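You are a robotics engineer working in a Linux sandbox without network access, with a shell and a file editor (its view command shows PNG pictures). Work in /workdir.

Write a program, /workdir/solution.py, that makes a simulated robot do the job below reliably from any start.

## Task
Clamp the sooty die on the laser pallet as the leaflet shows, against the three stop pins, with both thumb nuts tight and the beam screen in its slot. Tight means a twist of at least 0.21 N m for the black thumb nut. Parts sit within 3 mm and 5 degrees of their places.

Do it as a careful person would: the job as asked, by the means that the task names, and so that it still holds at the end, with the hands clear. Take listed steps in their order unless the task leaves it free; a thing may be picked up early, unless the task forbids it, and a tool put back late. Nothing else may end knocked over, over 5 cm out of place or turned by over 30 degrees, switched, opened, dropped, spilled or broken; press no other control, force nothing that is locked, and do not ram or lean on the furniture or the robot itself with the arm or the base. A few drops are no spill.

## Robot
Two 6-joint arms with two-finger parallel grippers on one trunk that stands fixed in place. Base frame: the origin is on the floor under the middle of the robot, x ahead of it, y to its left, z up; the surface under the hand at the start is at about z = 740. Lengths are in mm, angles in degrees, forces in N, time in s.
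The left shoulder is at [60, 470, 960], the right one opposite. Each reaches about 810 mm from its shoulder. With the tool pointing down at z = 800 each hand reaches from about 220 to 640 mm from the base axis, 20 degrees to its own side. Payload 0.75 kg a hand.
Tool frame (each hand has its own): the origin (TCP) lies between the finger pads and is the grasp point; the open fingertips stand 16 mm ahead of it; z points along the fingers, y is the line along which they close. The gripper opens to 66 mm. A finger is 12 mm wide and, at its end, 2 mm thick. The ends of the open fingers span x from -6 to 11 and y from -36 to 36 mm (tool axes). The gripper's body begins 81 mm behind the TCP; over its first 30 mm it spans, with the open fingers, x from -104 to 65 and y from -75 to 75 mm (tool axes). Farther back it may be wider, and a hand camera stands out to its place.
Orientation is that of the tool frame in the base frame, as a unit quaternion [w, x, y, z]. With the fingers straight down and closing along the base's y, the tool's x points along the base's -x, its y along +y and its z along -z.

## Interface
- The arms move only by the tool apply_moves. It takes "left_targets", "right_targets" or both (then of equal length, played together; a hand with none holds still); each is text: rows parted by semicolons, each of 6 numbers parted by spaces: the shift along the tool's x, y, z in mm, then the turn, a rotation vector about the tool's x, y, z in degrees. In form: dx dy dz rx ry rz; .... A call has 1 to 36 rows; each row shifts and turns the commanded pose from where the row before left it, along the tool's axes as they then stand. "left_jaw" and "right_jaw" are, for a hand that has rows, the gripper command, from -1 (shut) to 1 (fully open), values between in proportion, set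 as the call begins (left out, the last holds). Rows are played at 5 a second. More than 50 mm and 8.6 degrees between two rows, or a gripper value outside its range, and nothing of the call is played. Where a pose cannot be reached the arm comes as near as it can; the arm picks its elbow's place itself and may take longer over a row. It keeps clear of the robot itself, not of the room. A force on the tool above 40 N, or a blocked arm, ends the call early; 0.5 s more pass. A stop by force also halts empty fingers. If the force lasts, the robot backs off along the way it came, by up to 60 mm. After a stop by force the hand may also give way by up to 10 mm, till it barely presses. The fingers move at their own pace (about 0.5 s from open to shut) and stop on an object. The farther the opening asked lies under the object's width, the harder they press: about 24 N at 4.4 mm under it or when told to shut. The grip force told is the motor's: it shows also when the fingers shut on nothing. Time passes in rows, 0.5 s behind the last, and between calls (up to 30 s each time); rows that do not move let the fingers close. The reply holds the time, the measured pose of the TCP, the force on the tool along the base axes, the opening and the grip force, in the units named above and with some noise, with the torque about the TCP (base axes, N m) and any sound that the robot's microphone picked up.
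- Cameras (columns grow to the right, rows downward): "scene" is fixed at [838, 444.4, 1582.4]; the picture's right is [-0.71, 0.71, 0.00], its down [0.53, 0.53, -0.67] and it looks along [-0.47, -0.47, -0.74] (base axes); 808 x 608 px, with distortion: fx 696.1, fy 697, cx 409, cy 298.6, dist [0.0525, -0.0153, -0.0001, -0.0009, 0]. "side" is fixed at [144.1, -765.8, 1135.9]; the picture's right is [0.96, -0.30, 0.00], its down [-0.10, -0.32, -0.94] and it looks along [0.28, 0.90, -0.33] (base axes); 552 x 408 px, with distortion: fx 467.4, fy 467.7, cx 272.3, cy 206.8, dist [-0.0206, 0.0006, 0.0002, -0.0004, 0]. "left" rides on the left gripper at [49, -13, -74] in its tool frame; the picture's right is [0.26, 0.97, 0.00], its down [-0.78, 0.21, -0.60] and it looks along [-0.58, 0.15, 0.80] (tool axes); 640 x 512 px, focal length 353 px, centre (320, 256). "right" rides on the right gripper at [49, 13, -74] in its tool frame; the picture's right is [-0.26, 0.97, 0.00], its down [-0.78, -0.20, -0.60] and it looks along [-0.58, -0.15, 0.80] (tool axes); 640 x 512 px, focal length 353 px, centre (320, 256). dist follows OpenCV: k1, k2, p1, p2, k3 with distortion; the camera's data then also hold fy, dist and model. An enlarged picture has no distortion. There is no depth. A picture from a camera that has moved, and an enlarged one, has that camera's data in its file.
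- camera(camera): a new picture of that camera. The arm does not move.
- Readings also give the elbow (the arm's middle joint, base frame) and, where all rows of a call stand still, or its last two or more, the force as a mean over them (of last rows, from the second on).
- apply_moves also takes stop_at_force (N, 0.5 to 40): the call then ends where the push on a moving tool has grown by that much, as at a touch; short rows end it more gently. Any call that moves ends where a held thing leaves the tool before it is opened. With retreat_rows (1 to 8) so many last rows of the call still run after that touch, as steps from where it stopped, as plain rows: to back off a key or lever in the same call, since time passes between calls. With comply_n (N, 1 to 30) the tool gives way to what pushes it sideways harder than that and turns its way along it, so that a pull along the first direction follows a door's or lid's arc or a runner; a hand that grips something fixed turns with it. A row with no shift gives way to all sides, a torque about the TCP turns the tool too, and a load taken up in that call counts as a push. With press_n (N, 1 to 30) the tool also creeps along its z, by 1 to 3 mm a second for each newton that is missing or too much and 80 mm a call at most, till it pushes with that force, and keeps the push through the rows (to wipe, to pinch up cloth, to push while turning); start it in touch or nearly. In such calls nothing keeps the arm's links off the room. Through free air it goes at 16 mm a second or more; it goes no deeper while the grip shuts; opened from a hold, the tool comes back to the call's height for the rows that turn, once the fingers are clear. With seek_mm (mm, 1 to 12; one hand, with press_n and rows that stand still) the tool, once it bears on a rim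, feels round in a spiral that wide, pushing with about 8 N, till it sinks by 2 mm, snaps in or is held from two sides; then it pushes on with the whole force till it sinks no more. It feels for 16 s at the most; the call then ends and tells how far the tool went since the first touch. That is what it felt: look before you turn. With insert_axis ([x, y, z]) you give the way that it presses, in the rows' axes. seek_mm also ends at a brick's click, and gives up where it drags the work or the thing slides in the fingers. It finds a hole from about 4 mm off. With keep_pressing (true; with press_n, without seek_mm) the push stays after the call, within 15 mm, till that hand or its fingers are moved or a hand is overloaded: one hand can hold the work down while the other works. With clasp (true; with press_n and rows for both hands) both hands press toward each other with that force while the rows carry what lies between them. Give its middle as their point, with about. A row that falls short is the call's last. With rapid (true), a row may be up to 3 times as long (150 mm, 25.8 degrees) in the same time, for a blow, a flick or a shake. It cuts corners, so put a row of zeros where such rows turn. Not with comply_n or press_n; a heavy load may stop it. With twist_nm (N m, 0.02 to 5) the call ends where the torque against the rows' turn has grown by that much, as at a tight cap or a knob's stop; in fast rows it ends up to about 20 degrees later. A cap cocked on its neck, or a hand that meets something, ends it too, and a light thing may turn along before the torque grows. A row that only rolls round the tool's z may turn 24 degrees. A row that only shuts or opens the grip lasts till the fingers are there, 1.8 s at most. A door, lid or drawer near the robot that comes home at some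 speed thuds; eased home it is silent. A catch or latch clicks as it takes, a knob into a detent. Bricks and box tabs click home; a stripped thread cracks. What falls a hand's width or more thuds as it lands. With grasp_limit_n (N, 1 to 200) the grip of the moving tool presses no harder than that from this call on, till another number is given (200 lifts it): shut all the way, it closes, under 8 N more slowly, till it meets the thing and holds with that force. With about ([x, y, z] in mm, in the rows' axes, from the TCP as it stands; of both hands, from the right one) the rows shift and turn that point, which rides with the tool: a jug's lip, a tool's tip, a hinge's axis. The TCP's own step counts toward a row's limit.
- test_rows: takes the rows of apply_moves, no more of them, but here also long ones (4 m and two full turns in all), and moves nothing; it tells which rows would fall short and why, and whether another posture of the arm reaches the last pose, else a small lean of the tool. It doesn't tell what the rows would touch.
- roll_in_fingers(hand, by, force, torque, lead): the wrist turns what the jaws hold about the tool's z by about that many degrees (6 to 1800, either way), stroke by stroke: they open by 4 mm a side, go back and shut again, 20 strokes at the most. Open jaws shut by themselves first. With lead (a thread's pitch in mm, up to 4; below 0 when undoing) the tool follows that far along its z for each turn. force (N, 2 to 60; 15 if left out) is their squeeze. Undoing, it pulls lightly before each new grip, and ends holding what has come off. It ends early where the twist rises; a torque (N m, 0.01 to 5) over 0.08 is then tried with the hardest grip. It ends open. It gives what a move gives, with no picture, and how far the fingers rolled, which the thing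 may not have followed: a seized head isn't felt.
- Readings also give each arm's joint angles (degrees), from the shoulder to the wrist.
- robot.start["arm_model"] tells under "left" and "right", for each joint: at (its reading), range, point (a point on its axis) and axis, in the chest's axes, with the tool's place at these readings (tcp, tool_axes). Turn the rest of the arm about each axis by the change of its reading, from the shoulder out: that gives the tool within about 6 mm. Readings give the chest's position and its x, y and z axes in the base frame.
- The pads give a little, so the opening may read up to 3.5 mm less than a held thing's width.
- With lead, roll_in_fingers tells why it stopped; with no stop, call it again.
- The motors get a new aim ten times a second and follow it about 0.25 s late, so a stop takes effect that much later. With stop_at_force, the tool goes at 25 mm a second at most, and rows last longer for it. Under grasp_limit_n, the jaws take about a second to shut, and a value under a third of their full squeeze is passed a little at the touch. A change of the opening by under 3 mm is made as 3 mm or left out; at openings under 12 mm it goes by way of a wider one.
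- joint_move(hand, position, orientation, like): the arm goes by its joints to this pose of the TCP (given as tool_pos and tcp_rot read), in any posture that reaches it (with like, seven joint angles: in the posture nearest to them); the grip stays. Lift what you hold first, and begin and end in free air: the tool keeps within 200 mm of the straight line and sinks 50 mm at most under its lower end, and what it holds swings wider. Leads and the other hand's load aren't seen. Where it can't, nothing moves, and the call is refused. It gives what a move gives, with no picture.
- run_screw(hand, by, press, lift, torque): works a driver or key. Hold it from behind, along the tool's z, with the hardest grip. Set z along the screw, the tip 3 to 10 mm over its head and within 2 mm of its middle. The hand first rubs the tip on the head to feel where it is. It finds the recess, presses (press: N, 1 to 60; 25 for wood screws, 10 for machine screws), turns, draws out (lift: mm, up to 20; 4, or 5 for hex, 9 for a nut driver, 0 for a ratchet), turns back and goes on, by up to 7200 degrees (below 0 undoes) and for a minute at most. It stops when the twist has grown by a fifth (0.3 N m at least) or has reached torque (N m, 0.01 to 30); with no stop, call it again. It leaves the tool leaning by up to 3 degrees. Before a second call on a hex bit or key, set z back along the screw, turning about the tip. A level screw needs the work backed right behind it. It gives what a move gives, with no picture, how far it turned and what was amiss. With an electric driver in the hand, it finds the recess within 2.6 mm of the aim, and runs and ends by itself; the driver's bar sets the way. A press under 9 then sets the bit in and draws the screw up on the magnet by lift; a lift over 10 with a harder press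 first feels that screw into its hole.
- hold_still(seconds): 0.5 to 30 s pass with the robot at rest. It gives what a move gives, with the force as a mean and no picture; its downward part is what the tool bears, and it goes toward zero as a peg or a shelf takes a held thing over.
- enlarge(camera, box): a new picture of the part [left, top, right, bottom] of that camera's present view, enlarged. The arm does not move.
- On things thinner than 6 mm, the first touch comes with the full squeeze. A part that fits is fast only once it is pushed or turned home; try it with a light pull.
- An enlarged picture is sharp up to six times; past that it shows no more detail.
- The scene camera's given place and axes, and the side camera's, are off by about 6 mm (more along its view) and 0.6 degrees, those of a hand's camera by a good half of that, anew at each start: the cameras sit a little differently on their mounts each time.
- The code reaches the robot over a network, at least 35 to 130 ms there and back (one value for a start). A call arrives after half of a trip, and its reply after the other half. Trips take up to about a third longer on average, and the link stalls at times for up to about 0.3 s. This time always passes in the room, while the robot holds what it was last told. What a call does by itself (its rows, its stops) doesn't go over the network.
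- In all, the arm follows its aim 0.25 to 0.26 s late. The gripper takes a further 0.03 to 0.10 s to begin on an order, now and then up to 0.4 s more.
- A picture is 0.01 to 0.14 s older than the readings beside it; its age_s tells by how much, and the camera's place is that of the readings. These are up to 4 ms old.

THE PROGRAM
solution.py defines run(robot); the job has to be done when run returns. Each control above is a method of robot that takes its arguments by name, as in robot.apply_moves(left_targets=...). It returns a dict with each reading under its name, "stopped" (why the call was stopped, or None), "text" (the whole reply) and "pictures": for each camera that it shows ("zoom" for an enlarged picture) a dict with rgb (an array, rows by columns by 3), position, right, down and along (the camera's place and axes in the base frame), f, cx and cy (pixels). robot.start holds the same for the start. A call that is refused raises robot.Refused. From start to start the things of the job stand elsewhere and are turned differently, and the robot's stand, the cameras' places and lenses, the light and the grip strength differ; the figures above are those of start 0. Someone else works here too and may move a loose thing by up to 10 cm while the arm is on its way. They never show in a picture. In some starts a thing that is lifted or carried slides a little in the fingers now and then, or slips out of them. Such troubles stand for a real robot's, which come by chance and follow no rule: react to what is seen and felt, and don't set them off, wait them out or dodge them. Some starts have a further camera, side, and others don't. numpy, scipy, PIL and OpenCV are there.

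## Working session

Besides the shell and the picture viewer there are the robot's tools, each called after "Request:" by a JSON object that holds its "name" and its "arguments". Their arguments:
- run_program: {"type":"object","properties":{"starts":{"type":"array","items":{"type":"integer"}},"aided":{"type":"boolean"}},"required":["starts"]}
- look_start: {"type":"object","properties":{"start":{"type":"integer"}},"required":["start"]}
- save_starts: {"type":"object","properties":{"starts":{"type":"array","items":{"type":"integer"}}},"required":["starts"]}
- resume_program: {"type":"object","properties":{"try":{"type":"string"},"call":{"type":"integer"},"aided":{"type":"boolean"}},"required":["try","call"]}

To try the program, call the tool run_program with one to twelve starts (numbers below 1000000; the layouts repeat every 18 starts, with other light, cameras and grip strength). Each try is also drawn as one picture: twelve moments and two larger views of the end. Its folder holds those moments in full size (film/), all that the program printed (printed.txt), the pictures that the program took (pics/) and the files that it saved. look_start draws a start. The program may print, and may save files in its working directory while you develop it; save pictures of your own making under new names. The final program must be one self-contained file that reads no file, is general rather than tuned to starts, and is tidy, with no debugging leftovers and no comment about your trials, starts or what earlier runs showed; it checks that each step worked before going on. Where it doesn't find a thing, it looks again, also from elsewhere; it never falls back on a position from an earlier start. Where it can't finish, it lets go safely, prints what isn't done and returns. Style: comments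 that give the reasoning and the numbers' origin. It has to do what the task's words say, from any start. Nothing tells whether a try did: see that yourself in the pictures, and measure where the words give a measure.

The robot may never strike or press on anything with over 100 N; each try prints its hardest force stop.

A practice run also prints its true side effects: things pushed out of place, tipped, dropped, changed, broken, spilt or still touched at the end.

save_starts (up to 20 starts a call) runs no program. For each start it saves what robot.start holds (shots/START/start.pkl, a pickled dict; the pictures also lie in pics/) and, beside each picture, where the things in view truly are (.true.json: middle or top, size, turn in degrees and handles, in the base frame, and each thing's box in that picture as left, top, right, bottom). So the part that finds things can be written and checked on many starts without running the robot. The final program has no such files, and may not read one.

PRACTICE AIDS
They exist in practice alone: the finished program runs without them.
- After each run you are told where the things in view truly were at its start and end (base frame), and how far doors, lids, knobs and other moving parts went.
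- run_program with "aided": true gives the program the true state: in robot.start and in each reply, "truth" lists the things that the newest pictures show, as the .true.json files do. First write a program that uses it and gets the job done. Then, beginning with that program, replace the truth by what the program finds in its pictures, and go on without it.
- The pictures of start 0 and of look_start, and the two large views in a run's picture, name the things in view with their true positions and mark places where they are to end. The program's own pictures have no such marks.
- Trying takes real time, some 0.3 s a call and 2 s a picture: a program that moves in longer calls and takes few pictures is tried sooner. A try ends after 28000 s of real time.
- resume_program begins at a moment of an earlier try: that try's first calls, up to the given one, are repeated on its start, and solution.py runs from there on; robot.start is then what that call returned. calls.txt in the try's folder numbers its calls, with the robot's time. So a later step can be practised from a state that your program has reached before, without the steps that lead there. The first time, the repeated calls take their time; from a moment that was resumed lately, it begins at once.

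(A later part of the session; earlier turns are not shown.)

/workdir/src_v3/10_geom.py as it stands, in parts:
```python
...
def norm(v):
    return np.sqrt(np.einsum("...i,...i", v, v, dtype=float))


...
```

```bash
cd /workdir; grep -H " candidate " runs/01[68]_start*/notes.txt | sed 's/runs\///; s/\/notes.txt://' | python -c "
import sys,re
for l in sys.stdin:
    m=re.search(r'candidate (\D+) (\S+) (\S+) (\d+) (.*)',l)
    if 0.42<float(m.group(3))<0.70: print(l.split()[0],m.group(1),m.group(2),m.group(3),m.group(4),m.group(5))
"; grep -H " measure " runs/018_start*/notes.txt | python -c "
import sys,re,collections,numpy as np
d=collections.defaultdict(list)
for l in sys.stdin:
    m=re.search(r'measure (\D+) (\S+) (\d+) ',l); d[m.group(1)].append(float(m.group(2)))
for k,v in d.items(): print(k,len(v),np.sort(v)[:12],np.median(v))
"
```

```text
016_start0 stop pin 0.52 0.52 155 [ 41.44 171.72   6.92] [ 0.02 -0.01 -1.  ]
016_start11 rest bar 0.43 0.56 50 [-127.72  269.45   -4.01] [-0.36  0.03  0.93]
016_start12 heel post 0.39 0.51 47 [ 60.08  96.3  -10.95] [-0.  1.  0.]
016_start12 heel post 0.51 0.61 97 [-153.92  284.15  -22.97] [ 0.  1. -0.]
016_start12 heel post 0.39 0.47 17 [114.03 190.31 -22.96] [-0.33 -0.94  0.  ]
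016_start12 heel post 0.34 0.49 69 [  65.01 -139.82  -23.  ] [-0.  1.  0.]
016_start12 heel post 0.34 0.51 62 [  65.83 -135.8   -23.01] [-0.  1.  0.]
016_start13 rest bar 0.71 0.63 137 [ 12.36 249.17 -10.37] [ 0.06 -0.02  1.  ]
016_start15 rest bar 0.65 0.63 182 [-57.64 337.16 -22.64] [0.01 0.01 1.  ]
016_start17 rest bar 0.66 0.69 197 [ 78.68 370.01 -22.46] [-0.   -0.01  1.  ]
016_start2 stop pin 0.59 0.57 189 [ 80.32 269.36  -1.81] [ 0. -0. -1.]
016_start4 stop pin 0.47 0.44 47 [ 82.29 170.15 -12.09] [ 0.97 -0.26  0.  ]
016_start4 rest bar 0.57 0.62 132 [-65.39 276.09 -10.81] [0.03 0.03 1.  ]
018_start22 stop pin 0.52 0.45 49 [ 82.27 170.21 -12.03] [ 0.97 -0.25  0.  ]
018_start22 rest bar 0.74 0.65 139 [-65.67 276.17 -10.6 ] [0.03 0.02 1.  ]
018_start24 heel post 0.33 0.52 128 [-28.88 254.39  -0.28] [ 0.11  0.35 -0.93]
018_start24 heel post 0.35 0.43 25 [-19.87 316.5  -22.94] [-0.26 -0.96 -0.  ]
018_start24 heel post 0.35 0.52 69 [-59.36   5.45 -10.91] [ 0. -1. -0.]
018_start24 heel post 0.36 0.43 54 [-59.33   3.08 -10.87] [-0.    1.    0.01]
018_start24 heel post 0.34 0.43 74 [ -40.5  -114.58  -10.96] [ 1. -0.  0.]
018_start24 heel post 0.46 0.49 71 [  38.28 -116.21  -10.82] [ 1. -0.  0.]
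018_start24 heel post 0.37 0.52 63 [  40.36 -115.84  -11.04] [ 1.  0. -0.]
018_start24 heel post 0.39 0.47 129 [-141.06  320.23  -10.99] [-1.   -0.   -0.02]
018_start24 heel post 0.38 0.52 76 [ 63.     8.05 -10.97] [ 0.  1. -0.]
018_start27 thumb nut 0.75 0.68 392 [-92.13 118.95 -11.93] [-0.  0.  1.]
018_start30 die 0.52 0.58 273 [136.51 508.48 -20.76] [ 0.28 -0.24 -0.93]
018_start33 rest bar 0.68 0.65 188 [-57.78 337.07 -22.14] [0.02 0.01 1.  ]
018_start33 rest bar 0.60 0.69 150 [-37.03 273.26  -9.97] [0.02 0.   1.  ]
stop pin 191 [0.51 0.68 0.71 0.72 0.73 0.73 0.73 0.73 0.75 0.76 0.76 0.76] 0.9
rest bar 105 [0.71 0.73 0.74 0.75 0.76 0.77 0.78 0.78 0.78 0.78 0.79 0.79] 0.88
die 87 [0.24 0.57 0.64 0.65 0.67 0.68 0.68 0.69 0.7  0.71 0.71 0.71] 0.87
heel post 123 [0.36 0.65 0.67 0.71 0.73 0.74 0.75 0.75 0.76 0.78 0.78 0.78] 0.87
strap clamp 103 [0.7  0.75 0.78 0.78 0.79 0.79 0.79 0.79 0.8  0.8  0.81 0.82] 0.88
thumb nut 413 [0.05 0.06 0.06 0.06 0.06 0.06 0.07 0.07 0.07 0.08 0.08 0.08] 0.73
beam screen 74 [0.   0.56 0.61 0.7  0.75 0.79 0.84 0.84 0.84 0.84 0.85 0.85] 0.93
```

```bash
cd /workdir; grep -H " measure thumb nut 0.[0-5]" runs/018_start*/notes.txt | cut -c1-150 | awk '{print $1}' | uniq -c;  grep -A1 -H " measure thumb nut 0.[0-5]" runs/018_start*/notes.txt | cut -c1-170 | head -24; grep -A1 -H -E " measure (die|beam screen|stop pin) 0.[0-5]" runs/018_start*/notes.txt | cut -c1-170
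```

```text
      1 runs/018_start19/notes.txt:
     14 runs/018_start26/notes.txt:
      4 runs/018_start27/notes.txt:
      1 runs/018_start29/notes.txt:
      1 runs/018_start31/notes.txt:
      1 runs/018_start32/notes.txt:
      5 runs/018_start35/notes.txt:
runs/018_start19/notes.txt: 2295  161 measure thumb nut 0.57 292 [ 0.11 -0.74  1.23 -0.21 -0.27  0.  ] [ 0.11 69.26 55.37]
runs/018_start19/notes.txt- 2295  161 snap 102 thumb nut
--
runs/018_start26/notes.txt: 2131  152 measure thumb nut 0.07 35 [ 0.17 -0.63  0.15 -0.2   0.03  0.  ] [ 0.17 69.37 53.92]
runs/018_start26/notes.txt- 2131  152 snap 91 thumb nut
--
runs/018_start26/notes.txt: 2137  153 measure thumb nut 0.07 33 [ 0.07 -0.13 -0.83 -0.34  0.08 -0.  ] [ 0.07 69.87 52.94]
runs/018_start26/notes.txt- 2137  153 snap 92 thumb nut
--
runs/018_start26/notes.txt: 2164  153 measure thumb nut 0.06 32 [ 0.27 -0.01 -2.53 -0.84 -0.03  0.  ] [ 0.27 69.99 51.23]
runs/018_start26/notes.txt- 2164  153 snap 93 thumb nut
--
runs/018_start26/notes.txt: 2170  154 measure thumb nut 0.06 30 [ 0.82 -0.39 -0.66  0.08 -0.24 -0.  ] [ 0.82 69.61 53.1 ]
runs/018_start26/notes.txt- 2170  154 snap 94 thumb nut
--
runs/018_start26/notes.txt: 2199  155 measure thumb nut 0.08 41 [ 0.77 -0.71 -0.66 -0.15  0.69  0.  ] [ 0.77 69.29 53.1 ]
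runs/018_start26/notes.txt- 2199  155 snap 95 thumb nut
--
runs/018_start26/notes.txt: 2204  156 measure thumb nut 0.07 35 [ 0.6  -0.92 -0.62  1.01 -0.32  0.  ] [ 0.6  69.08 53.13]
runs/018_start26/notes.txt- 2204  156 snap 96 thumb nut
--
runs/018_start26/notes.txt: 2220  156 measure thumb nut 0.08 43 [ 1.29 -0.7  -0.52 -0.62  0.54 -0.  ] [ 1.29 69.3  53.22]
runs/018_start26/notes.txt- 2220  156 snap 97 thumb nut
--
runs/018_start26/notes.txt: 2687  179 measure beam screen 0.56 230 [-4.43 -1.42 -1.31 -2.78  1.73 -0.19] [53.2   6.41 54.3 ]
runs/018_start26/notes.txt- 2687  179 snap 121 beam screen
--
runs/018_start26/notes.txt: 2690  180 measure beam screen 0.00 0 [76.56 -3.53  6.89 -0.08  0.04 -0.87] [ 51.67 -54.36  60.26]
runs/018_start26/notes.txt- 2690  180 snap 122 beam screen
--
runs/018_start31/notes.txt:  810  112 measure die 0.57 299 [ 0.43 -0.1   0.1  -0.63 -0.09 -0.22] [ 4.22  2.18 57.91]
runs/018_start31/notes.txt-  810  112 snap 50 die
--
runs/018_start31/notes.txt: 2468  197 measure stop pin 0.51 31 [ 1.49 -0.44 -0.08  0.42  1.52 -0.  ] [ 0.84 51.53  7.13]
runs/018_start31/notes.txt- 2468  197 snap 118 stop pin
--
runs/018_start33/notes.txt:  757  100 measure die 0.24 134 [ 1.24  1.27  4.54 -1.67  1.92  0.15] [-198.37  -81.23  -18.64]
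runs/018_start33/notes.txt-  757  101 snap 48 die
```

```bash
cd /workdir; cat src/30_chain.py; awk '$1>=2365 && $1<=2760' runs/018_start26/notes.txt | grep -v -E " (fit|snap|settle) " | cut -c1-170
```

```text
# ---------------------------------------------------------------------------
# An arm's joints: where the readings say the tool is, and where it truly is.
# ---------------------------------------------------------------------------

# Link lengths as robot.start["arm_model"] gives them: the upper arm is cranked.
UPPER_ARM = np.array([59.55, 0.0, 300.0])
FOREARM, HAND = 300.0, 199.7
CRANK = np.arctan2(UPPER_ARM[0], UPPER_ARM[2]) / DEG


class Chain:
    """The six moving joints of one arm, and a Kalman filter for what their readings leave out.

    The filter's state is: the joints' offsets (6), the arm's stand (6), the hand's seat (6),
    the bending of shoulder and elbow (2), and a rest that holds only near the last view (6).
    The task puts the joints' errors at 2 to 6 degrees in all; the stand is at first unknown.
    """

    DOUBT = np.r_[[2.0] * 6, 90, 90, 20, 0.7, 0.7, 8, [1.5] * 3, [0.4] * 3, 0.5, 0.5, [0.4] * 3, [0.1] * 3]
    NEAR = 30.0     # degrees of joint travel over which the rest fades

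    def __init__(self, sign):
        self.sign = sign        # 1 for the right arm, -1 for the left, whose joints count mirrored
        self.shoulder = np.array([60.0, -470.0 * sign, 960.0])
        self.base = shift(-470, -40, -772)      # first guess: the pallet lies amid the hands' reach
        self.state = np.zeros(len(self.DOUBT))
        self.spread = np.diag(self.DOUBT ** 2)
        self.seen_at = np.zeros(6)

    def links(self, q):
        """The elbow, the wrist and the tool's pose, in the base frame."""
        waist = rot_z(self.sign * q[0])
        forearm = waist @ rot_y(q[1] + q[2])
        R = forearm @ rot_z(self.sign * q[3]) @ rot_y(q[4]) @ rot_z(self.sign * q[5])
        elbow = self.shoulder + waist @ rot_y(q[1]) @ UPPER_ARM
        wrist = elbow + FOREARM * forearm[:, 2]
        return elbow, wrist, pose(R, wrist + HAND * R[:, 2])

    def forward(self, q):
        return self.links(q)[2]

    def inverse(self, T):
        """The joints, elbow up, for one pose or a stack of them; out of reach the elbow is straight."""
        w = T[..., :3, 3] - HAND * T[..., :3, 2] - self.shoulder
        upper = norm(UPPER_ARM)
        d = np.clip(norm(w), 60, upper + FOREARM - 0.01)
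        waist = np.arctan2(w[..., 1], w[..., 0])
        lean = (np.arctan2(norm(w[..., :2]), w[..., 2])
                - np.arccos((upper ** 2 + d ** 2 - FOREARM ** 2) / (2 * upper * d)))
        bend = np.arccos((d ** 2 - upper ** 2 - FOREARM ** 2) / (2 * upper * FOREARM))
        forearm = Rotation.from_euler("ZY", np.stack([waist, lean + bend], -1)).as_matrix()
        M = np.swapaxes(forearm, -1, -2) @ T[..., :3, :3]
        q = np.stack([self.sign * waist, lean, bend, self.sign * np.arctan2(M[..., 1, 2], M[..., 0, 2]),
                      np.arccos(np.clip(M[..., 2, 2], -1, 1)),
                      self.sign * np.arctan2(M[..., 2, 1], -M[..., 2, 0])], -1)
        return q / DEG + np.array([0, -CRANK, CRANK, 0, 0, 0])

    def bending(self, q):
        """How far out from the shoulder and from the elbow the hand's weight hangs, in forearms."""
        levers = np.zeros(np.shape(q))
        levers[..., 2] = np.sin((q[..., 1] + q[..., 2]) * DEG)
        levers[..., 1] = np.sin((q[..., 1] + CRANK) * DEG) + levers[..., 2]
        return levers

    def _fading(self, q):
        return np.exp(-norm(q - self.seen_at) / self.NEAR)

    def _offsets(self, q, state):
        return state[:6] + np.r_[0, state[18:20], 0, 0, 0] * self.bending(q)

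    def stand(self, state=None):
        """The base frame's pose in the world, as this arm's shoulder gives it."""
        state = self.state if state is None else state
        return self.base @ shift(*state[6:9]) @ turned_about(rot_vec(state[9:12]), self.shoulder)

    def _model(self, q, state):
        return stepped(self.stand(state) @ self.forward(q + self._offsets(q, state)), state[12:18] + state[20:])

    def true_pose(self, q):
        """The tool's pose in the world at these readings."""
        return self._model(q, self.state * np.r_[np.ones(20), np.full(6, self._fading(q))])

    def joints_for(self, T):
        """The readings at which the tool truly is at the world pose T, or at each of a stack."""
        q, rest = self.seen_at, 0
        for _ in range(3 if T.ndim == 2 else 1):
            hand = stepped(np.eye(4), self.state[12:18] + rest * self.state[20:])
            bent = self.inverse(inv(self.stand()) @ T @ inv(hand))
            q = bent - self._offsets(bent - self._offsets(bent, self.state), self.state)
            rest = self._fading(q)
        return q

    def _jacobian(self, q, state):
        T = self._model(q, state)
        return np.array([step_between(T, self._model(q, state + d)) * 100
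                         for d in np.eye(len(state)) / 100]).T

    def move_on(self, q):
        """Carry the filter to the readings q. Gives the doubt of the tool's pose there."""
        keep = np.r_[np.ones(20), np.full(6, self._fading(q))]
        self.state = self.state * keep
        self.spread = self.spread * np.outer(keep, keep) + np.diag((1 - keep ** 2) * self.DOUBT ** 2)
        self.seen_at = q
        J = self._jacobian(q, self.state)
        return np.sqrt(np.diag(J @ self.spread @ J.T))

    def learn(self, T, spread):
        """Take in that the tool was seen at T, with that covariance, where the filter now stands."""
        # The readings are rounded to 0.1 mm and about 0.05 degrees.
        spread = spread + np.diag([0.1] * 3 + [0.05] * 3) ** 2
        state = self.state
        for _ in range(3):
            J = self._jacobian(self.seen_at, state)
            gain = self.spread @ J.T @ np.linalg.inv(J @ self.spread @ J.T + spread)
            miss = step_between(self._model(self.seen_at, state), T)
            state = self.state + gain @ (miss + J @ (state - self.state))
        self.state, self.spread = state, self.spread - gain @ J @ self.spread
 2367  163 turn 207.00 0.37 26.20 [-1.5   1.98  0.47] [-8.1 10.2 -7. ]
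 2371  163 turn 210.00 0.45 26.20 [-1.38  1.98  0.47] [-0.2  0.7 -5.2]
 2371  163 stroke 0 210.00 True 56.32
 2383  163 CHECKPOINT 883 1542.80
 2383  163 SWEEP left 33 [ 0.  70.  53.7] 0.35
 2389  163 calibrate left 0.94 208 [ 0.61 -6.85 -0.32 -0.03 -0.14  1.97] [0.45 0.45 0.4  0.11 0.11 0.1 ]
 2392  164 measure thumb nut 0.65 330 [-0.76 -0.47  1.42 -0.29 -0.68  0.  ] [-0.76 69.53 55.11]
 2402  164 turn 3.00 0.47 27.20 [-0.87 -0.4  -0.36] [ 0.7 -2.3 -2. ]
 2405  164 turn 6.00 0.42 27.50 [-0.99 -0.57 -0.34] [-1.  -1.2 -1.3]
 2405  164 stroke 0 6.00 True 55.11
 2411  164 CHECKPOINT 894 1558.20
 2411  164 MOVE left beam screen 6.57 the beam screen at (52, 0) on the pallet [  48.81 -228.17   14.9 ] [ 44.37  61.18  44.4   37.76  50.82 -64.15] [  23.07   35.61   94
 2422  164 calibrate left 1.00 187 [ 1.43 -0.91  1.73  0.09 -0.25 -0.07] [0.55 0.51 0.49 0.11 0.11 0.11]
 2424  165 measure beam screen 0.94 209 [ 0.   -0.03  0.34 -0.02 -0.29 -0.08] [  48.85 -228.17   15.24]
 2429  166 measure beam screen 0.94 242 [-0.49 -0.23  0.12  0.14  0.09  0.  ] [  49.08 -228.66   15.02]
 2435  166 shut 5.40 [-1.83  1.97 -0.05]
 2447  166 calibrate left 0.62 50 [ 1.16 -0.15  1.42  0.11 -0.93  0.68] [0.5  0.48 0.45 0.11 0.12 0.11]
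 2454  166 calibrate right 0.69 73 [ 1.04  0.68 -3.09 -0.08  0.23 -0.12] [1.2  1.41 0.98 0.3  0.25 0.34]
 2456  167 measure beam screen 0.87 247 [-0.47  0.11 -0.07  0.49  0.04 -0.12] [52.42 -0.86 52.87]
 2458  167 measure beam screen 0.93 165 [-0.01  0.07  0.02 -0.19  0.02  0.3 ] [52.8  -0.48 53.18]
 2471  167 down 14.00 [-0.41 -1.52 13.29] [-5.1  2.4  2. ]
 2472  167 down 12.00 [-0.14 -1.85 12.97] [-6.7  2.7  2.8]
 2475  167 down 10.00 [ 0.84 -3.36 12.84] [-2.1  1.4  5. ]
 2478  167 down 7.50 [ 1.47 -3.95 12.49] [0.1 1.  7.4]
 2480  167 down 7.50 [ 1.62 -3.96 12.41] [ 1.3 -3.7  6.9]
 2482  167 down 7.50 [ 1.27 -3.65 12.26] [ 4.5 -3.9  8.1]
 2485  167 down 5.00 [ 1.33 -3.68 12.25] [ 2.2 -2.7  9.6]
 2493  168 calibrate left 0.73 53 [ 0.71  0.28  0.88 -0.14 -1.02  0.29] [0.5  0.48 0.45 0.11 0.12 0.11]
 2494  168 calibrate right 0.78 89 [-0.73 -0.58  0.31  0.36 -0.7   0.56] [0.4  0.4  0.63 0.16 0.19 0.23]
 2497  169 measure beam screen 0.84 244 [ 0.69  0.06 -0.07  0.4   1.09 -0.17] [51.94 -0.04 51.11]
 2499  169 measure beam screen 0.86 154 [-0.04  0.13 -0.01 -0.29  0.01  0.14] [52.09  0.01 51.11]
 2507  169 down 14.00 [-0.3  -3.41 13.76] [-2.4  1.6  1. ]
 2511  169 down 12.00 [-0.51 -3.49 13.52] [-3.1  1.6  4.6]
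 2514  169 down 10.00 [ 0.11 -3.9  13.53] [-1.6  1.5  4.9]
 2518  169 down 7.50 [ 0.52 -4.79 13.08] [-3.7  1.3  7.2]
 2522  169 down 7.50 [ 1.24 -4.47 12.95] [-2.7 -0.9  8.3]
 2526  169 down 7.50 [ 1.89 -4.11 12.93] [ 1.6 -4.1  9.1]
 2528  169 down 5.00 [ 1.94 -4.23 12.85] [-0.4 -2.5 11.2]
 2536  169 calibrate left 0.78 53 [ 0.35  0.45  0.42 -0.04 -0.76  0.24] [0.51 0.48 0.46 0.11 0.12 0.11]
 2538  169 calibrate right 0.75 80 [-0.11 -0.32 -0.36  0.16 -0.55  0.43] [0.36 0.35 0.54 0.14 0.18 0.21]
 2540  170 measure beam screen 0.86 253 [-0.16  0.03 -0.03  0.33  1.11 -0.17] [51.52  1.1  50.41]
 2542  170 measure beam screen 0.90 159 [-0.04  0.13 -0.01 -0.5   0.01  0.22] [51.73  1.02 50.75]
 2549  170 down 14.00 [ 0.47 -2.45 14.67] [ 1.4 -0.4  1.3]
 2551  170 down 12.00 [ 0.59 -2.34 14.24] [-2.3  0.9  4.2]
 2555  170 down 10.00 [ 0.86 -3.05 13.95] [-1.7  2.1  6.6]
 2559  170 down 7.50 [ 0.69 -3.74 13.24] [-4.   1.8  8.3]
 2567  171 calibrate left 0.78 54 [ 0.34  0.96  0.39  0.11 -0.71  0.53] [0.51 0.48 0.46 0.11 0.12 0.11]
 2568  171 calibrate right 0.76 81 [ 0.01 -0.01 -0.34  0.22 -0.4   0.43] [0.35 0.32 0.49 0.13 0.17 0.2 ]
 2570  172 measure beam screen 0.85 247 [-0.33  0.02 -0.94  0.4   1.33 -0.23] [51.27  0.14 51.42]
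 2573  172 measure beam screen 0.89 154 [-0.05  0.16 -0.01 -0.38  0.01  0.13] [51.55  0.18 51.52]
 2582  172 down 14.00 [-0.75 -2.26 13.79] [-6.7  2.   0.9]
 2585  172 down 12.00 [ 0.41 -3.25 13.95] [-1.5  1.1  3. ]
 2589  172 down 10.00 [ 1.01 -3.69 13.82] [2.  0.2 5.2]
 2593  172 down 7.50 [ 0.86 -4.36 13.35] [-5.5  2.5  7.9]
 2602  172 calibrate left 0.64 44 [ 0.31 -0.23  1.05 -0.31 -0.98  0.14] [0.51 0.49 0.46 0.11 0.12 0.11]
 2603  172 calibrate right 0.72 78 [ 0.14 -0.02 -0.53  0.14 -0.41  0.38] [0.33 0.3  0.46 0.12 0.16 0.19]
 2606  174 measure beam screen 0.86 253 [-0.21  0.07 -0.12 -0.57  0.92  0.64] [52.07 -0.05 52.42]
 2609  174 measure beam screen 0.84 145 [-0.05  0.16 -0.02 -0.53  0.01  0.16] [52.5  -0.38 52.51]
 2615  174 down 14.00 [ 0.46 -3.14 14.81] [ 1.3 -0.6  0.2]
 2617  174 down 12.00 [ 0.14 -2.67 14.08] [-5.7  3.9  5.2]
 2621  174 down 10.00 [ 0.63 -3.27 13.87] [-3.4  3.6  6.2]
 2623  174 down 7.50 [ 1.38 -4.48 13.75] [-2.1  1.6  8.4]
 2632  175 calibrate left 0.73 46 [ 0.35  1.2  -1.77  0.64 -1.04 -0.11] [0.52 0.49 0.46 0.11 0.12 0.11]
 2633  175 calibrate right 0.76 81 [ 0.18 -0.01 -0.62  0.11 -0.41  0.36] [0.33 0.29 0.44 0.12 0.16 0.18]
 2636  176 measure beam screen 0.86 255 [-0.45  0.12 -0.6  -0.86  1.49  1.03] [52.09  0.53 50.66]
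 2639  176 measure beam screen 0.88 149 [ 0.33  0.23  0.04 -0.44  0.01  0.26] [52.08  0.3  50.81]
 2645  176 down 14.06 [ 0.98 -0.24 14.91] [ 0.4 -0.1  0.4]
 2646  176 down 12.06 [ 0.94 -0.46 14.57] [-4.6  3.   3.3]
 2650  176 down 10.06 [ 1.56 -1.46 14.67] [-5.1  3.1  5.8]
 2653  176 down 7.56 [ 2.53 -3.4  14.15] [-2.9  2.   7.6]
 2660  177 TROUBLE the beam screen at (52, 0) on the pallet does not go in
 2670  177 MOVE left beam screen 3.18 the beam screen at (52, 0) on the pallet [52.03  1.34 52.39] [  20.27   32.5    96.36   62.15   51.23 -110.51] [  20.69   36.41   96
 2677  178 calibrate left 1.00 64 [-1.48  3.27 -0.25  1.23 -0.11  1.96] [0.52 0.49 0.47 0.11 0.12 0.12]
 2684  178 calibrate right 0.70 70 [ 0.05  0.29 -1.43 -0.06  0.65  0.05] [0.45 0.44 0.47 0.14 0.15 0.16]
 2687  179 measure beam screen 0.56 230 [-4.43 -1.42 -1.31 -2.78  1.73 -0.19] [53.2   6.41 54.3 ]
 2690  180 measure beam screen 0.00 0 [76.56 -3.53  6.89 -0.08  0.04 -0.87] [ 51.67 -54.36  60.26]
 2695  180 calibrate left 0.83 118 [-1.67  2.25  2.65  1.46  0.24  1.48] [0.48 0.37 0.47 0.11 0.12 0.12]
 2707  181 down 14.19 [ 9.69 25.3  18.42] [ 0.4 -0.1  0.9]
 2708  181 down 12.19 [ 8.25 25.88 14.51] [-3.5  0.8  0.7]
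 2709  181 down 10.19 [ 9.55 25.99 13.9 ] [-2.5  1.   2.2]
 2710  181 down 7.69 [ 9.12 26.18 11.42] [-3.3  1.2  0.9]
 2711  181 down 7.69 [ 9.77 28.25 10.34] [ 2.7 -1.  -0.8]
 2712  181 down 7.69 [ 9.7  31.2   9.91] [ 1.3 -0.4 -2.7]
 2713  181 down 5.19 [ 9.75 31.74  7.91] [-4.7  0.5  1.2]
 2713  181 down 2.69 [ 9.89 31.78  5.68] [-1.3 -0.2  1.7]
 2715  181 down 0.19 [ 9.09 32.04  3.11] [ 0.4 -0.3  0.7]
 2716  181 down -2.31 [ 8.62 32.13  0.04] [-6.   0.3  0.8]
 2724  181 calibrate right 0.77 63 [-0.14  0.41 -1.5   0.06  0.08  0.15] [0.35 0.31 0.33 0.12 0.14 0.12]
 2727  182 measure beam screen 0.86 299 [-25.41   0.06  -1.69  -2.2   -2.1   -1.63] [52.06 25.41 20.31]
 2727  182 PLACED beam screen None [25.41 -0.06 -1.69  2.2   2.1  -1.63]
 2727  183 MOVE left beam screen 0.29 the beam screen at (52, 0) on the pallet [52.06 25.41 20.31] [ 38.33  46.48  63.47  -3.95  76.86 127.5 ] [ 41.55  50.09  56.29  -6.3
 2745  184 calibrate left 0.68 566 [-0.48  3.62  0.53  0.1  -0.03  0.1 ] [0.56 0.54 0.42 0.11 0.11 0.1 ]
 2748  185 measure beam screen 0.88 184 [-0.27  8.87 -0.1  -0.33  0.06  4.9 ] [60.92 25.41 19.86]
 2749  186 TROUBLE the beam screen lies otherwise than thought
 2755  186 MOVE left beam screen 0.64 the beam screen at (52, 0) on the pallet [60.92 25.41 19.86] [ 33.91  43.4   69.34   4.28  68.73 -54.53] [ 39.75  47.06  61.63   1.2
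 2760  187 calibrate left 0.63 253 [-2.38 -1.53 -2.22 -0.38  0.56 -0.05] [0.55 0.51 0.42 0.11 0.11 0.1 ]
```

```bash
cd /workdir; awk '/MOVE left heel post.*-100/{p=1} /MOVE left strap/{p=0} p' runs/018_start19/notes.txt | grep -v -E " (fit|snap) " | cut -c1-210
```

```text
  774   94 MOVE left heel post 2.00 the heel post at (0, -100) on the pallet [ 22.97 372.26  -5.5 ] [  -7.24   27.45  116.96   57.63   26.61 -101.6 ] [ 43.27  57.86  50.31  26.77  54.34 -62.65]
  784   95 calibrate left 0.96 255 [ 0.14 -0.97 -0.53 -0.56  0.1  -0.01] [0.68 0.65 0.54 0.14 0.14 0.12]
  787   96 measure heel post 0.93 451 [ 0.29 -0.53  0.14  0.19  0.11 -0.  ] [ 23.26 371.73  -5.36]
  789   96 settle left [ 0.33 -0.12 -0.04] 0.19 [ 0.04 -0.09  0.13 -0.03 -0.17  0.19]
  793   98 measure heel post 0.94 410 [-0.09 -0.06  0.47  0.21  0.23  0.  ] [ 23.17 371.66  -5.03]
  793   98 settle left [ 0.23  0.01 -1.22] 0.32 [ 0.07 -0.3   0.29  0.29 -0.3  -0.07]
  795   98 settle left [ 1.17  1.1  -0.01] 0.14 [ 0.09 -0.12  0.27  0.36 -0.03 -0.4 ]
  796   98 settle left [ 0.26 -0.13 -0.12] 0.20 [ 0.05 -0.08  0.05 -0.28 -0.11  0.16]
  797   98 shut 16.80 [-0.08 -0.18 -0.51]
  805   98 calibrate left 0.87 271 [ 0.11 -0.07  0.1  -0.14  0.01  0.01] [0.56 0.62 0.47 0.12 0.12 0.11]
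  812  100 measure heel post 0.87 238 [-0.08  0.27 -0.02 -0.37  0.12 -0.02] [  1.54 -99.53  44.78]
  815  100 settle left [-0.64  0.16  0.26] 0.28 [ 0.06 -0.02  0.09 -0.21 -0.3   0.16]
  817  100 settle left [ 0.52  0.9  -0.74] 0.35 [ 0.03  0.03 -0.17  0.17  0.17 -0.31]
  818  100 settle left [ 0.11  1.   -0.24] 0.22 [ 0.03  0.11 -0.21  0.1   0.03  0.18]
  819  100 settle left [1.54 0.16 1.57] 0.33 [ 0.06  0.1   0.09  0.16  0.07 -0.28]
  821  100 settle left [-0.83 -0.31  1.46] 0.40 [ 0.03  0.11  0.02 -0.28 -0.28  0.41]
  824  100 down 13.00 [ 0.06  0.17 14.06] [-1.1  0.7  2.2]
  825  100 down 11.00 [ 0.02  0.04 12.06] [ 2.9 -1.8  1.9]
  826  100 down 9.00 [ 0.19  0.11 10.66] [0.3 1.2 3.7]
  827  100 down 6.50 [ 0.34  0.15 10.56] [-0.4  0.8  6.4]
  828  100 down 4.00 [ 0.47 -0.13 10.57] [-1.9  3.5  8.2]
  833  100 calibrate left 0.80 265 [ 0.21 -0.09  0.06 -0.08 -0.07  0.01] [0.16 0.15 0.21 0.07 0.08 0.08]
  836  102 measure heel post 0.89 254 [-0.13 -0.01  0.05 -0.14  0.67 -0.02] [ -1.06 -98.6   40.15]
  839  102 settle left [-0.22  0.73 -0.37] 0.06 [ 0.05  0.18 -0.46 -0.17  0.25  0.26]
  840  102 settle left [0.1  0.99 0.92] 0.37 [ 0.01 -0.02  0.35  0.43 -0.56 -0.29]
  841  102 settle left [0.46 0.3  2.53] 0.26 [ 0.08 -0.03  0.6   0.15 -0.76 -0.1 ]
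  843  102 settle left [ 0.93 -0.58  2.64] 0.21 [ 0.05  0.07  0.33 -0.02 -0.25  0.02]
  844  102 settle left [-0.57  1.04 -1.68] 0.24 [ 0.04  0.   -0.31 -0.08  0.11  0.01]
  847  102 down 13.00 [ 0.15  0.38 13.63] [-8.5  9.6  1.3]
  848  102 down 11.00 [ 1.33 -0.84 11.74] [0.7 0.  1.8]
  849  102 down 9.00 [ 1.23 -0.83 11.34] [-3.7  2.8  6.1]
  850  102 down 6.50 [ 1.27 -0.77 11.34] [-8.7  9.7  4.4]
  851  102 down 4.00 [ 1.33 -1.14 11.34] [-5.1  6.4  7.5]
  857  102 calibrate left 0.82 263 [ 0.02  0.11  0.06 -0.02 -0.02  0.03] [0.19 0.18 0.21 0.06 0.07 0.07]
  861  104 measure heel post 0.91 254 [-0.14 -0.02  0.07 -0.22  1.18 -0.05] [  0.22 -99.55  41.21]
  864  104 settle left [ 1.41  1.24 -0.39] 0.19 [ 0.13 -0.05  0.07  0.16 -0.02 -0.09]
  866  104 settle left [-0.68  0.88 -2.58] 0.42 [ 0.08  0.06 -0.68 -0.45  0.53  0.19]
  868  104 settle left [-0.31  1.25 -2.68] 0.30 [ 0.09  0.05 -0.65 -0.3   0.51  0.19]
  869  104 settle left [ 0.61  0.42 -0.78] 0.23 [ 0.06  0.02 -0.22 -0.09  0.3   0.01]
  870  104 settle left [ 0.07  1.86 -1.1 ] 0.36 [ 0.07  0.05 -0.21  0.23 -0.04 -0.23]
  873  104 down 13.00 [-0.19  0.54 12.71] [0.5 0.4 2.3]
  874  104 down 11.00 [ 0.2   0.3  12.11] [-9.   8.7  0.6]
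  875  104 down 9.00 [-0.51 -0.62 10.72] [-0.7  0.4  1.3]
  877  104 down 6.50 [-0.34 -0.77 10.62] [-13.3  12.9   4.8]
  878  104 down 4.00 [-0.21 -1.03 10.52] [ 3.  -0.3  9.7]
  885  104 calibrate left 0.80 259 [-0.01  0.06 -0.21 -0.   -0.06 -0.01] [0.2  0.19 0.22 0.06 0.07 0.07]
  887  106 measure heel post 0.91 257 [-0.03  0.    0.    0.01  0.38 -0.02] [ -0.6  -98.41  39.1 ]
  890  106 settle left [ 0.03  1.18 -0.07] 0.13 [ 0.04  0.25 -0.49  0.03  0.25  0.14]
  892  106 settle left [-1.   -0.22  0.22] 0.47 [ 0.05 -0.16  0.36 -0.22 -0.55 -0.1 ]
  893  106 settle left [-1.18  1.   -2.39] 0.34 [-0.01 -0.11 -0.18  0.04 -0.06  0.09]
  895  106 settle left [-0.24  1.01 -1.88] 0.35 [-0.01 -0.07 -0.16  0.2   0.1  -0.29]
  896  106 settle left [ 0.24  0.32 -0.57] 0.16 [ 0.03  0.01 -0.14 -0.03  0.17 -0.05]
  897  106 down 13.00 [ 0.17 -0.08 14.23] [-7.   6.9  0.6]
  898  106 down 11.00 [ 0.2   0.34 12.13] [ 2.3 -2.4  1.2]
  900  106 down 9.00 [ 0.25  0.6  11.32] [-4.6  5.   1.5]
  902  106 down 6.50 [ 0.53  0.43 11.33] [-8.1  8.5  3.9]
  903  106 down 4.00 [ 1.12  0.35 11.13] [-8.7 10.   4.9]
  908  106 calibrate left 0.82 258 [ 0.15 -0.21 -0.12 -0.03 -0.01  0.  ] [0.15 0.14 0.18 0.06 0.06 0.06]
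  912  108 measure heel post 0.89 251 [ 0.01  0.   -0.01  0.03  0.07 -0.  ] [  0.13 -99.49  42.46]
  915  108 settle left [ 1.43 -0.7   2.53] 0.35 [ 0.02  0.14  0.14  0.04  0.07 -0.03]
  917  108 settle left [-1.1   0.25  0.52] 0.25 [-0.04  0.07  0.02  0.07 -0.31 -0.09]
  918  108 settle left [-0.1  -0.43  1.02] 0.21 [-0.01  0.1  -0.04 -0.11  0.    0.2 ]
  919  108 down 13.00 [ 0.96 -0.21 15.22] [-1.   0.   0.9]
  920  108 down 11.00 [ 0.41 -0.82 13.22] [ 3.6 -2.8  0.7]
  922  108 down 9.00 [ 0.2  -0.81 12.12] [-8.4  6.9  1.2]
  923  108 down 6.50 [ 1.23 -2.14 12.12] [ 5.2 -3.5  8.6]
  928  108 calibrate left 0.79 248 [ 0.06  0.01 -0.04 -0.01 -0.01 -0.  ] [0.13 0.13 0.16 0.05 0.06 0.06]
  933  110 measure heel post 0.89 252 [-0.02  0.01 -0.    0.04  0.06 -0.  ] [ -0.51 -99.16  43.42]
  936  110 settle left [-0.36 -0.2  -0.7 ] 0.21 [-0.05 -0.15  0.22  0.14 -0.17 -0.02]
  937  110 down 13.00 [-0.11 -0.47 14.2 ] [ 6.  -5.  -0.8]
  938  110 down 11.00 [-0.35  0.39 11.61] [-3.9  2.3  1.4]
  939  110 down 9.00 [-0.09  0.56 11.4 ] [-9.3  7.7  1.1]
  941  110 down 6.50 [ 0.61  0.02 10.92] [-5.   5.5  3.1]
  942  110 down 4.00 [ 0.56 -0.01  7.61] [-6.8  7.1  1.4]
  943  110 down 1.50 [ 0.59 -0.    4.3 ] [-8.5  7.5  2.3]
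  944  110 down -1.00 [ 0.5  -0.39  1.21] [ 2.2 -1.8  1.3]
  945  110 down -3.50 [ 0.91 -0.23  0.2 ] [-9.5  8.7  2.3]
  954  110 calibrate left 0.83 206 [-0.13 -0.02 -0.15  0.02  0.08  0.02] [0.18 0.17 0.19 0.06 0.06 0.06]
  956  111 measure heel post 0.89 180 [-0.24 -0.29  0.08  0.05 -0.09  0.  ] [ -0.29 -99.76  14.58]
  956  111 PLACED heel post the heel post at (0, -100) on the pallet [-0.29  0.24  0.08 -0.09 -0.05  0.  ]
  956  111 CHECKPOINT 397 667.50
```

```bash
cd /workdir; python - <<'EOF'
import glob,re,numpy as np
for f in sorted(glob.glob('runs/018_start*/notes.txt')):
    L=open(f).read().split('\n'); k=[i for i,l in enumerate(L) if ' MOVE ' in l][0]; out=[]; n=0
    for l in L[k:]:
        m=re.search(r'^\s*(\d+).*calibrate (\w+) (\S+) (\d+) \[(.*?)\] \[(.*?)\]',l)
        if m:
            s=np.array(m.group(5).split(),float); n+=1
            if np.linalg.norm(s[:3])>2.5 or np.linalg.norm(s[3:])>1.2 or float(m.group(3))<0.72: out.append('%s%s:%s/%s %.1f/%.1f'%(m.group(1),m.group(2)[0],m.group(3),m.group(4),np.linalg.norm(s[:3]),np.linalg.norm(s[3:])))
    print(f[9:16],n,' | '.join(out[:14]))
EOF
```

```text
start19 53 2341l:0.95/157 3.7/0.8 | 2373r:0.82/292 3.3/0.8 | 2397r:0.63/38 1.5/0.2 | 2405l:0.83/175 3.2/0.8 | 2439r:0.81/58 2.6/0.4 | 2499l:0.94/223 2.7/0.7
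start21 58 768l:0.88/235 3.2/0.6
start22 52 901l:0.94/177 2.7/0.4
start24 85 462l:0.91/157 3.1/1.3 | 1135l:0.95/243 3.7/1.1 | 1202l:0.91/219 3.1/0.8 | 1347l:0.75/216 3.0/0.7 | 1608l:0.00/0 0.0/0.0
start26 72 2134l:0.32/70 7.6/1.2 | 2167l:0.30/65 1.1/0.2 | 2202l:0.35/77 1.4/0.3 | 2222l:0.39/77 1.1/0.2 | 2245l:0.39/78 0.9/0.3 | 2268l:0.32/75 1.4/0.4 | 2285l:0.38/77 4.9/0.7 | 2307l:0.97/375 3.2/2.5 | 2389l:0.94/208 6.9/2.0 | 2447l:0.62/50 1.8/1.2 | 2454r:0.69/73 3.3/0.3 | 2602l:0.64/44 1.1/1.0 | 2632l:0.73/46 2.2/1.2 | 2677l:1.00/64 3.6/2.3
start27 48 
start29 61 1391l:0.00/0 0.0/0.0
start30 20 541l:0.00/0 0.0/0.0
start31 52 926l:0.96/108 3.1/0.6 | 1185r:0.81/239 3.4/1.0
start32 53 1999l:0.85/260 3.4/0.9 | 2037l:0.89/281 3.8/1.0 | 2184l:0.98/381 3.3/1.0 | 2252l:0.91/267 4.1/0.3
start33 60 
start35 59 526l:0.00/0 0.0/0.0 | 722l:0.00/0 0.0/0.0
```

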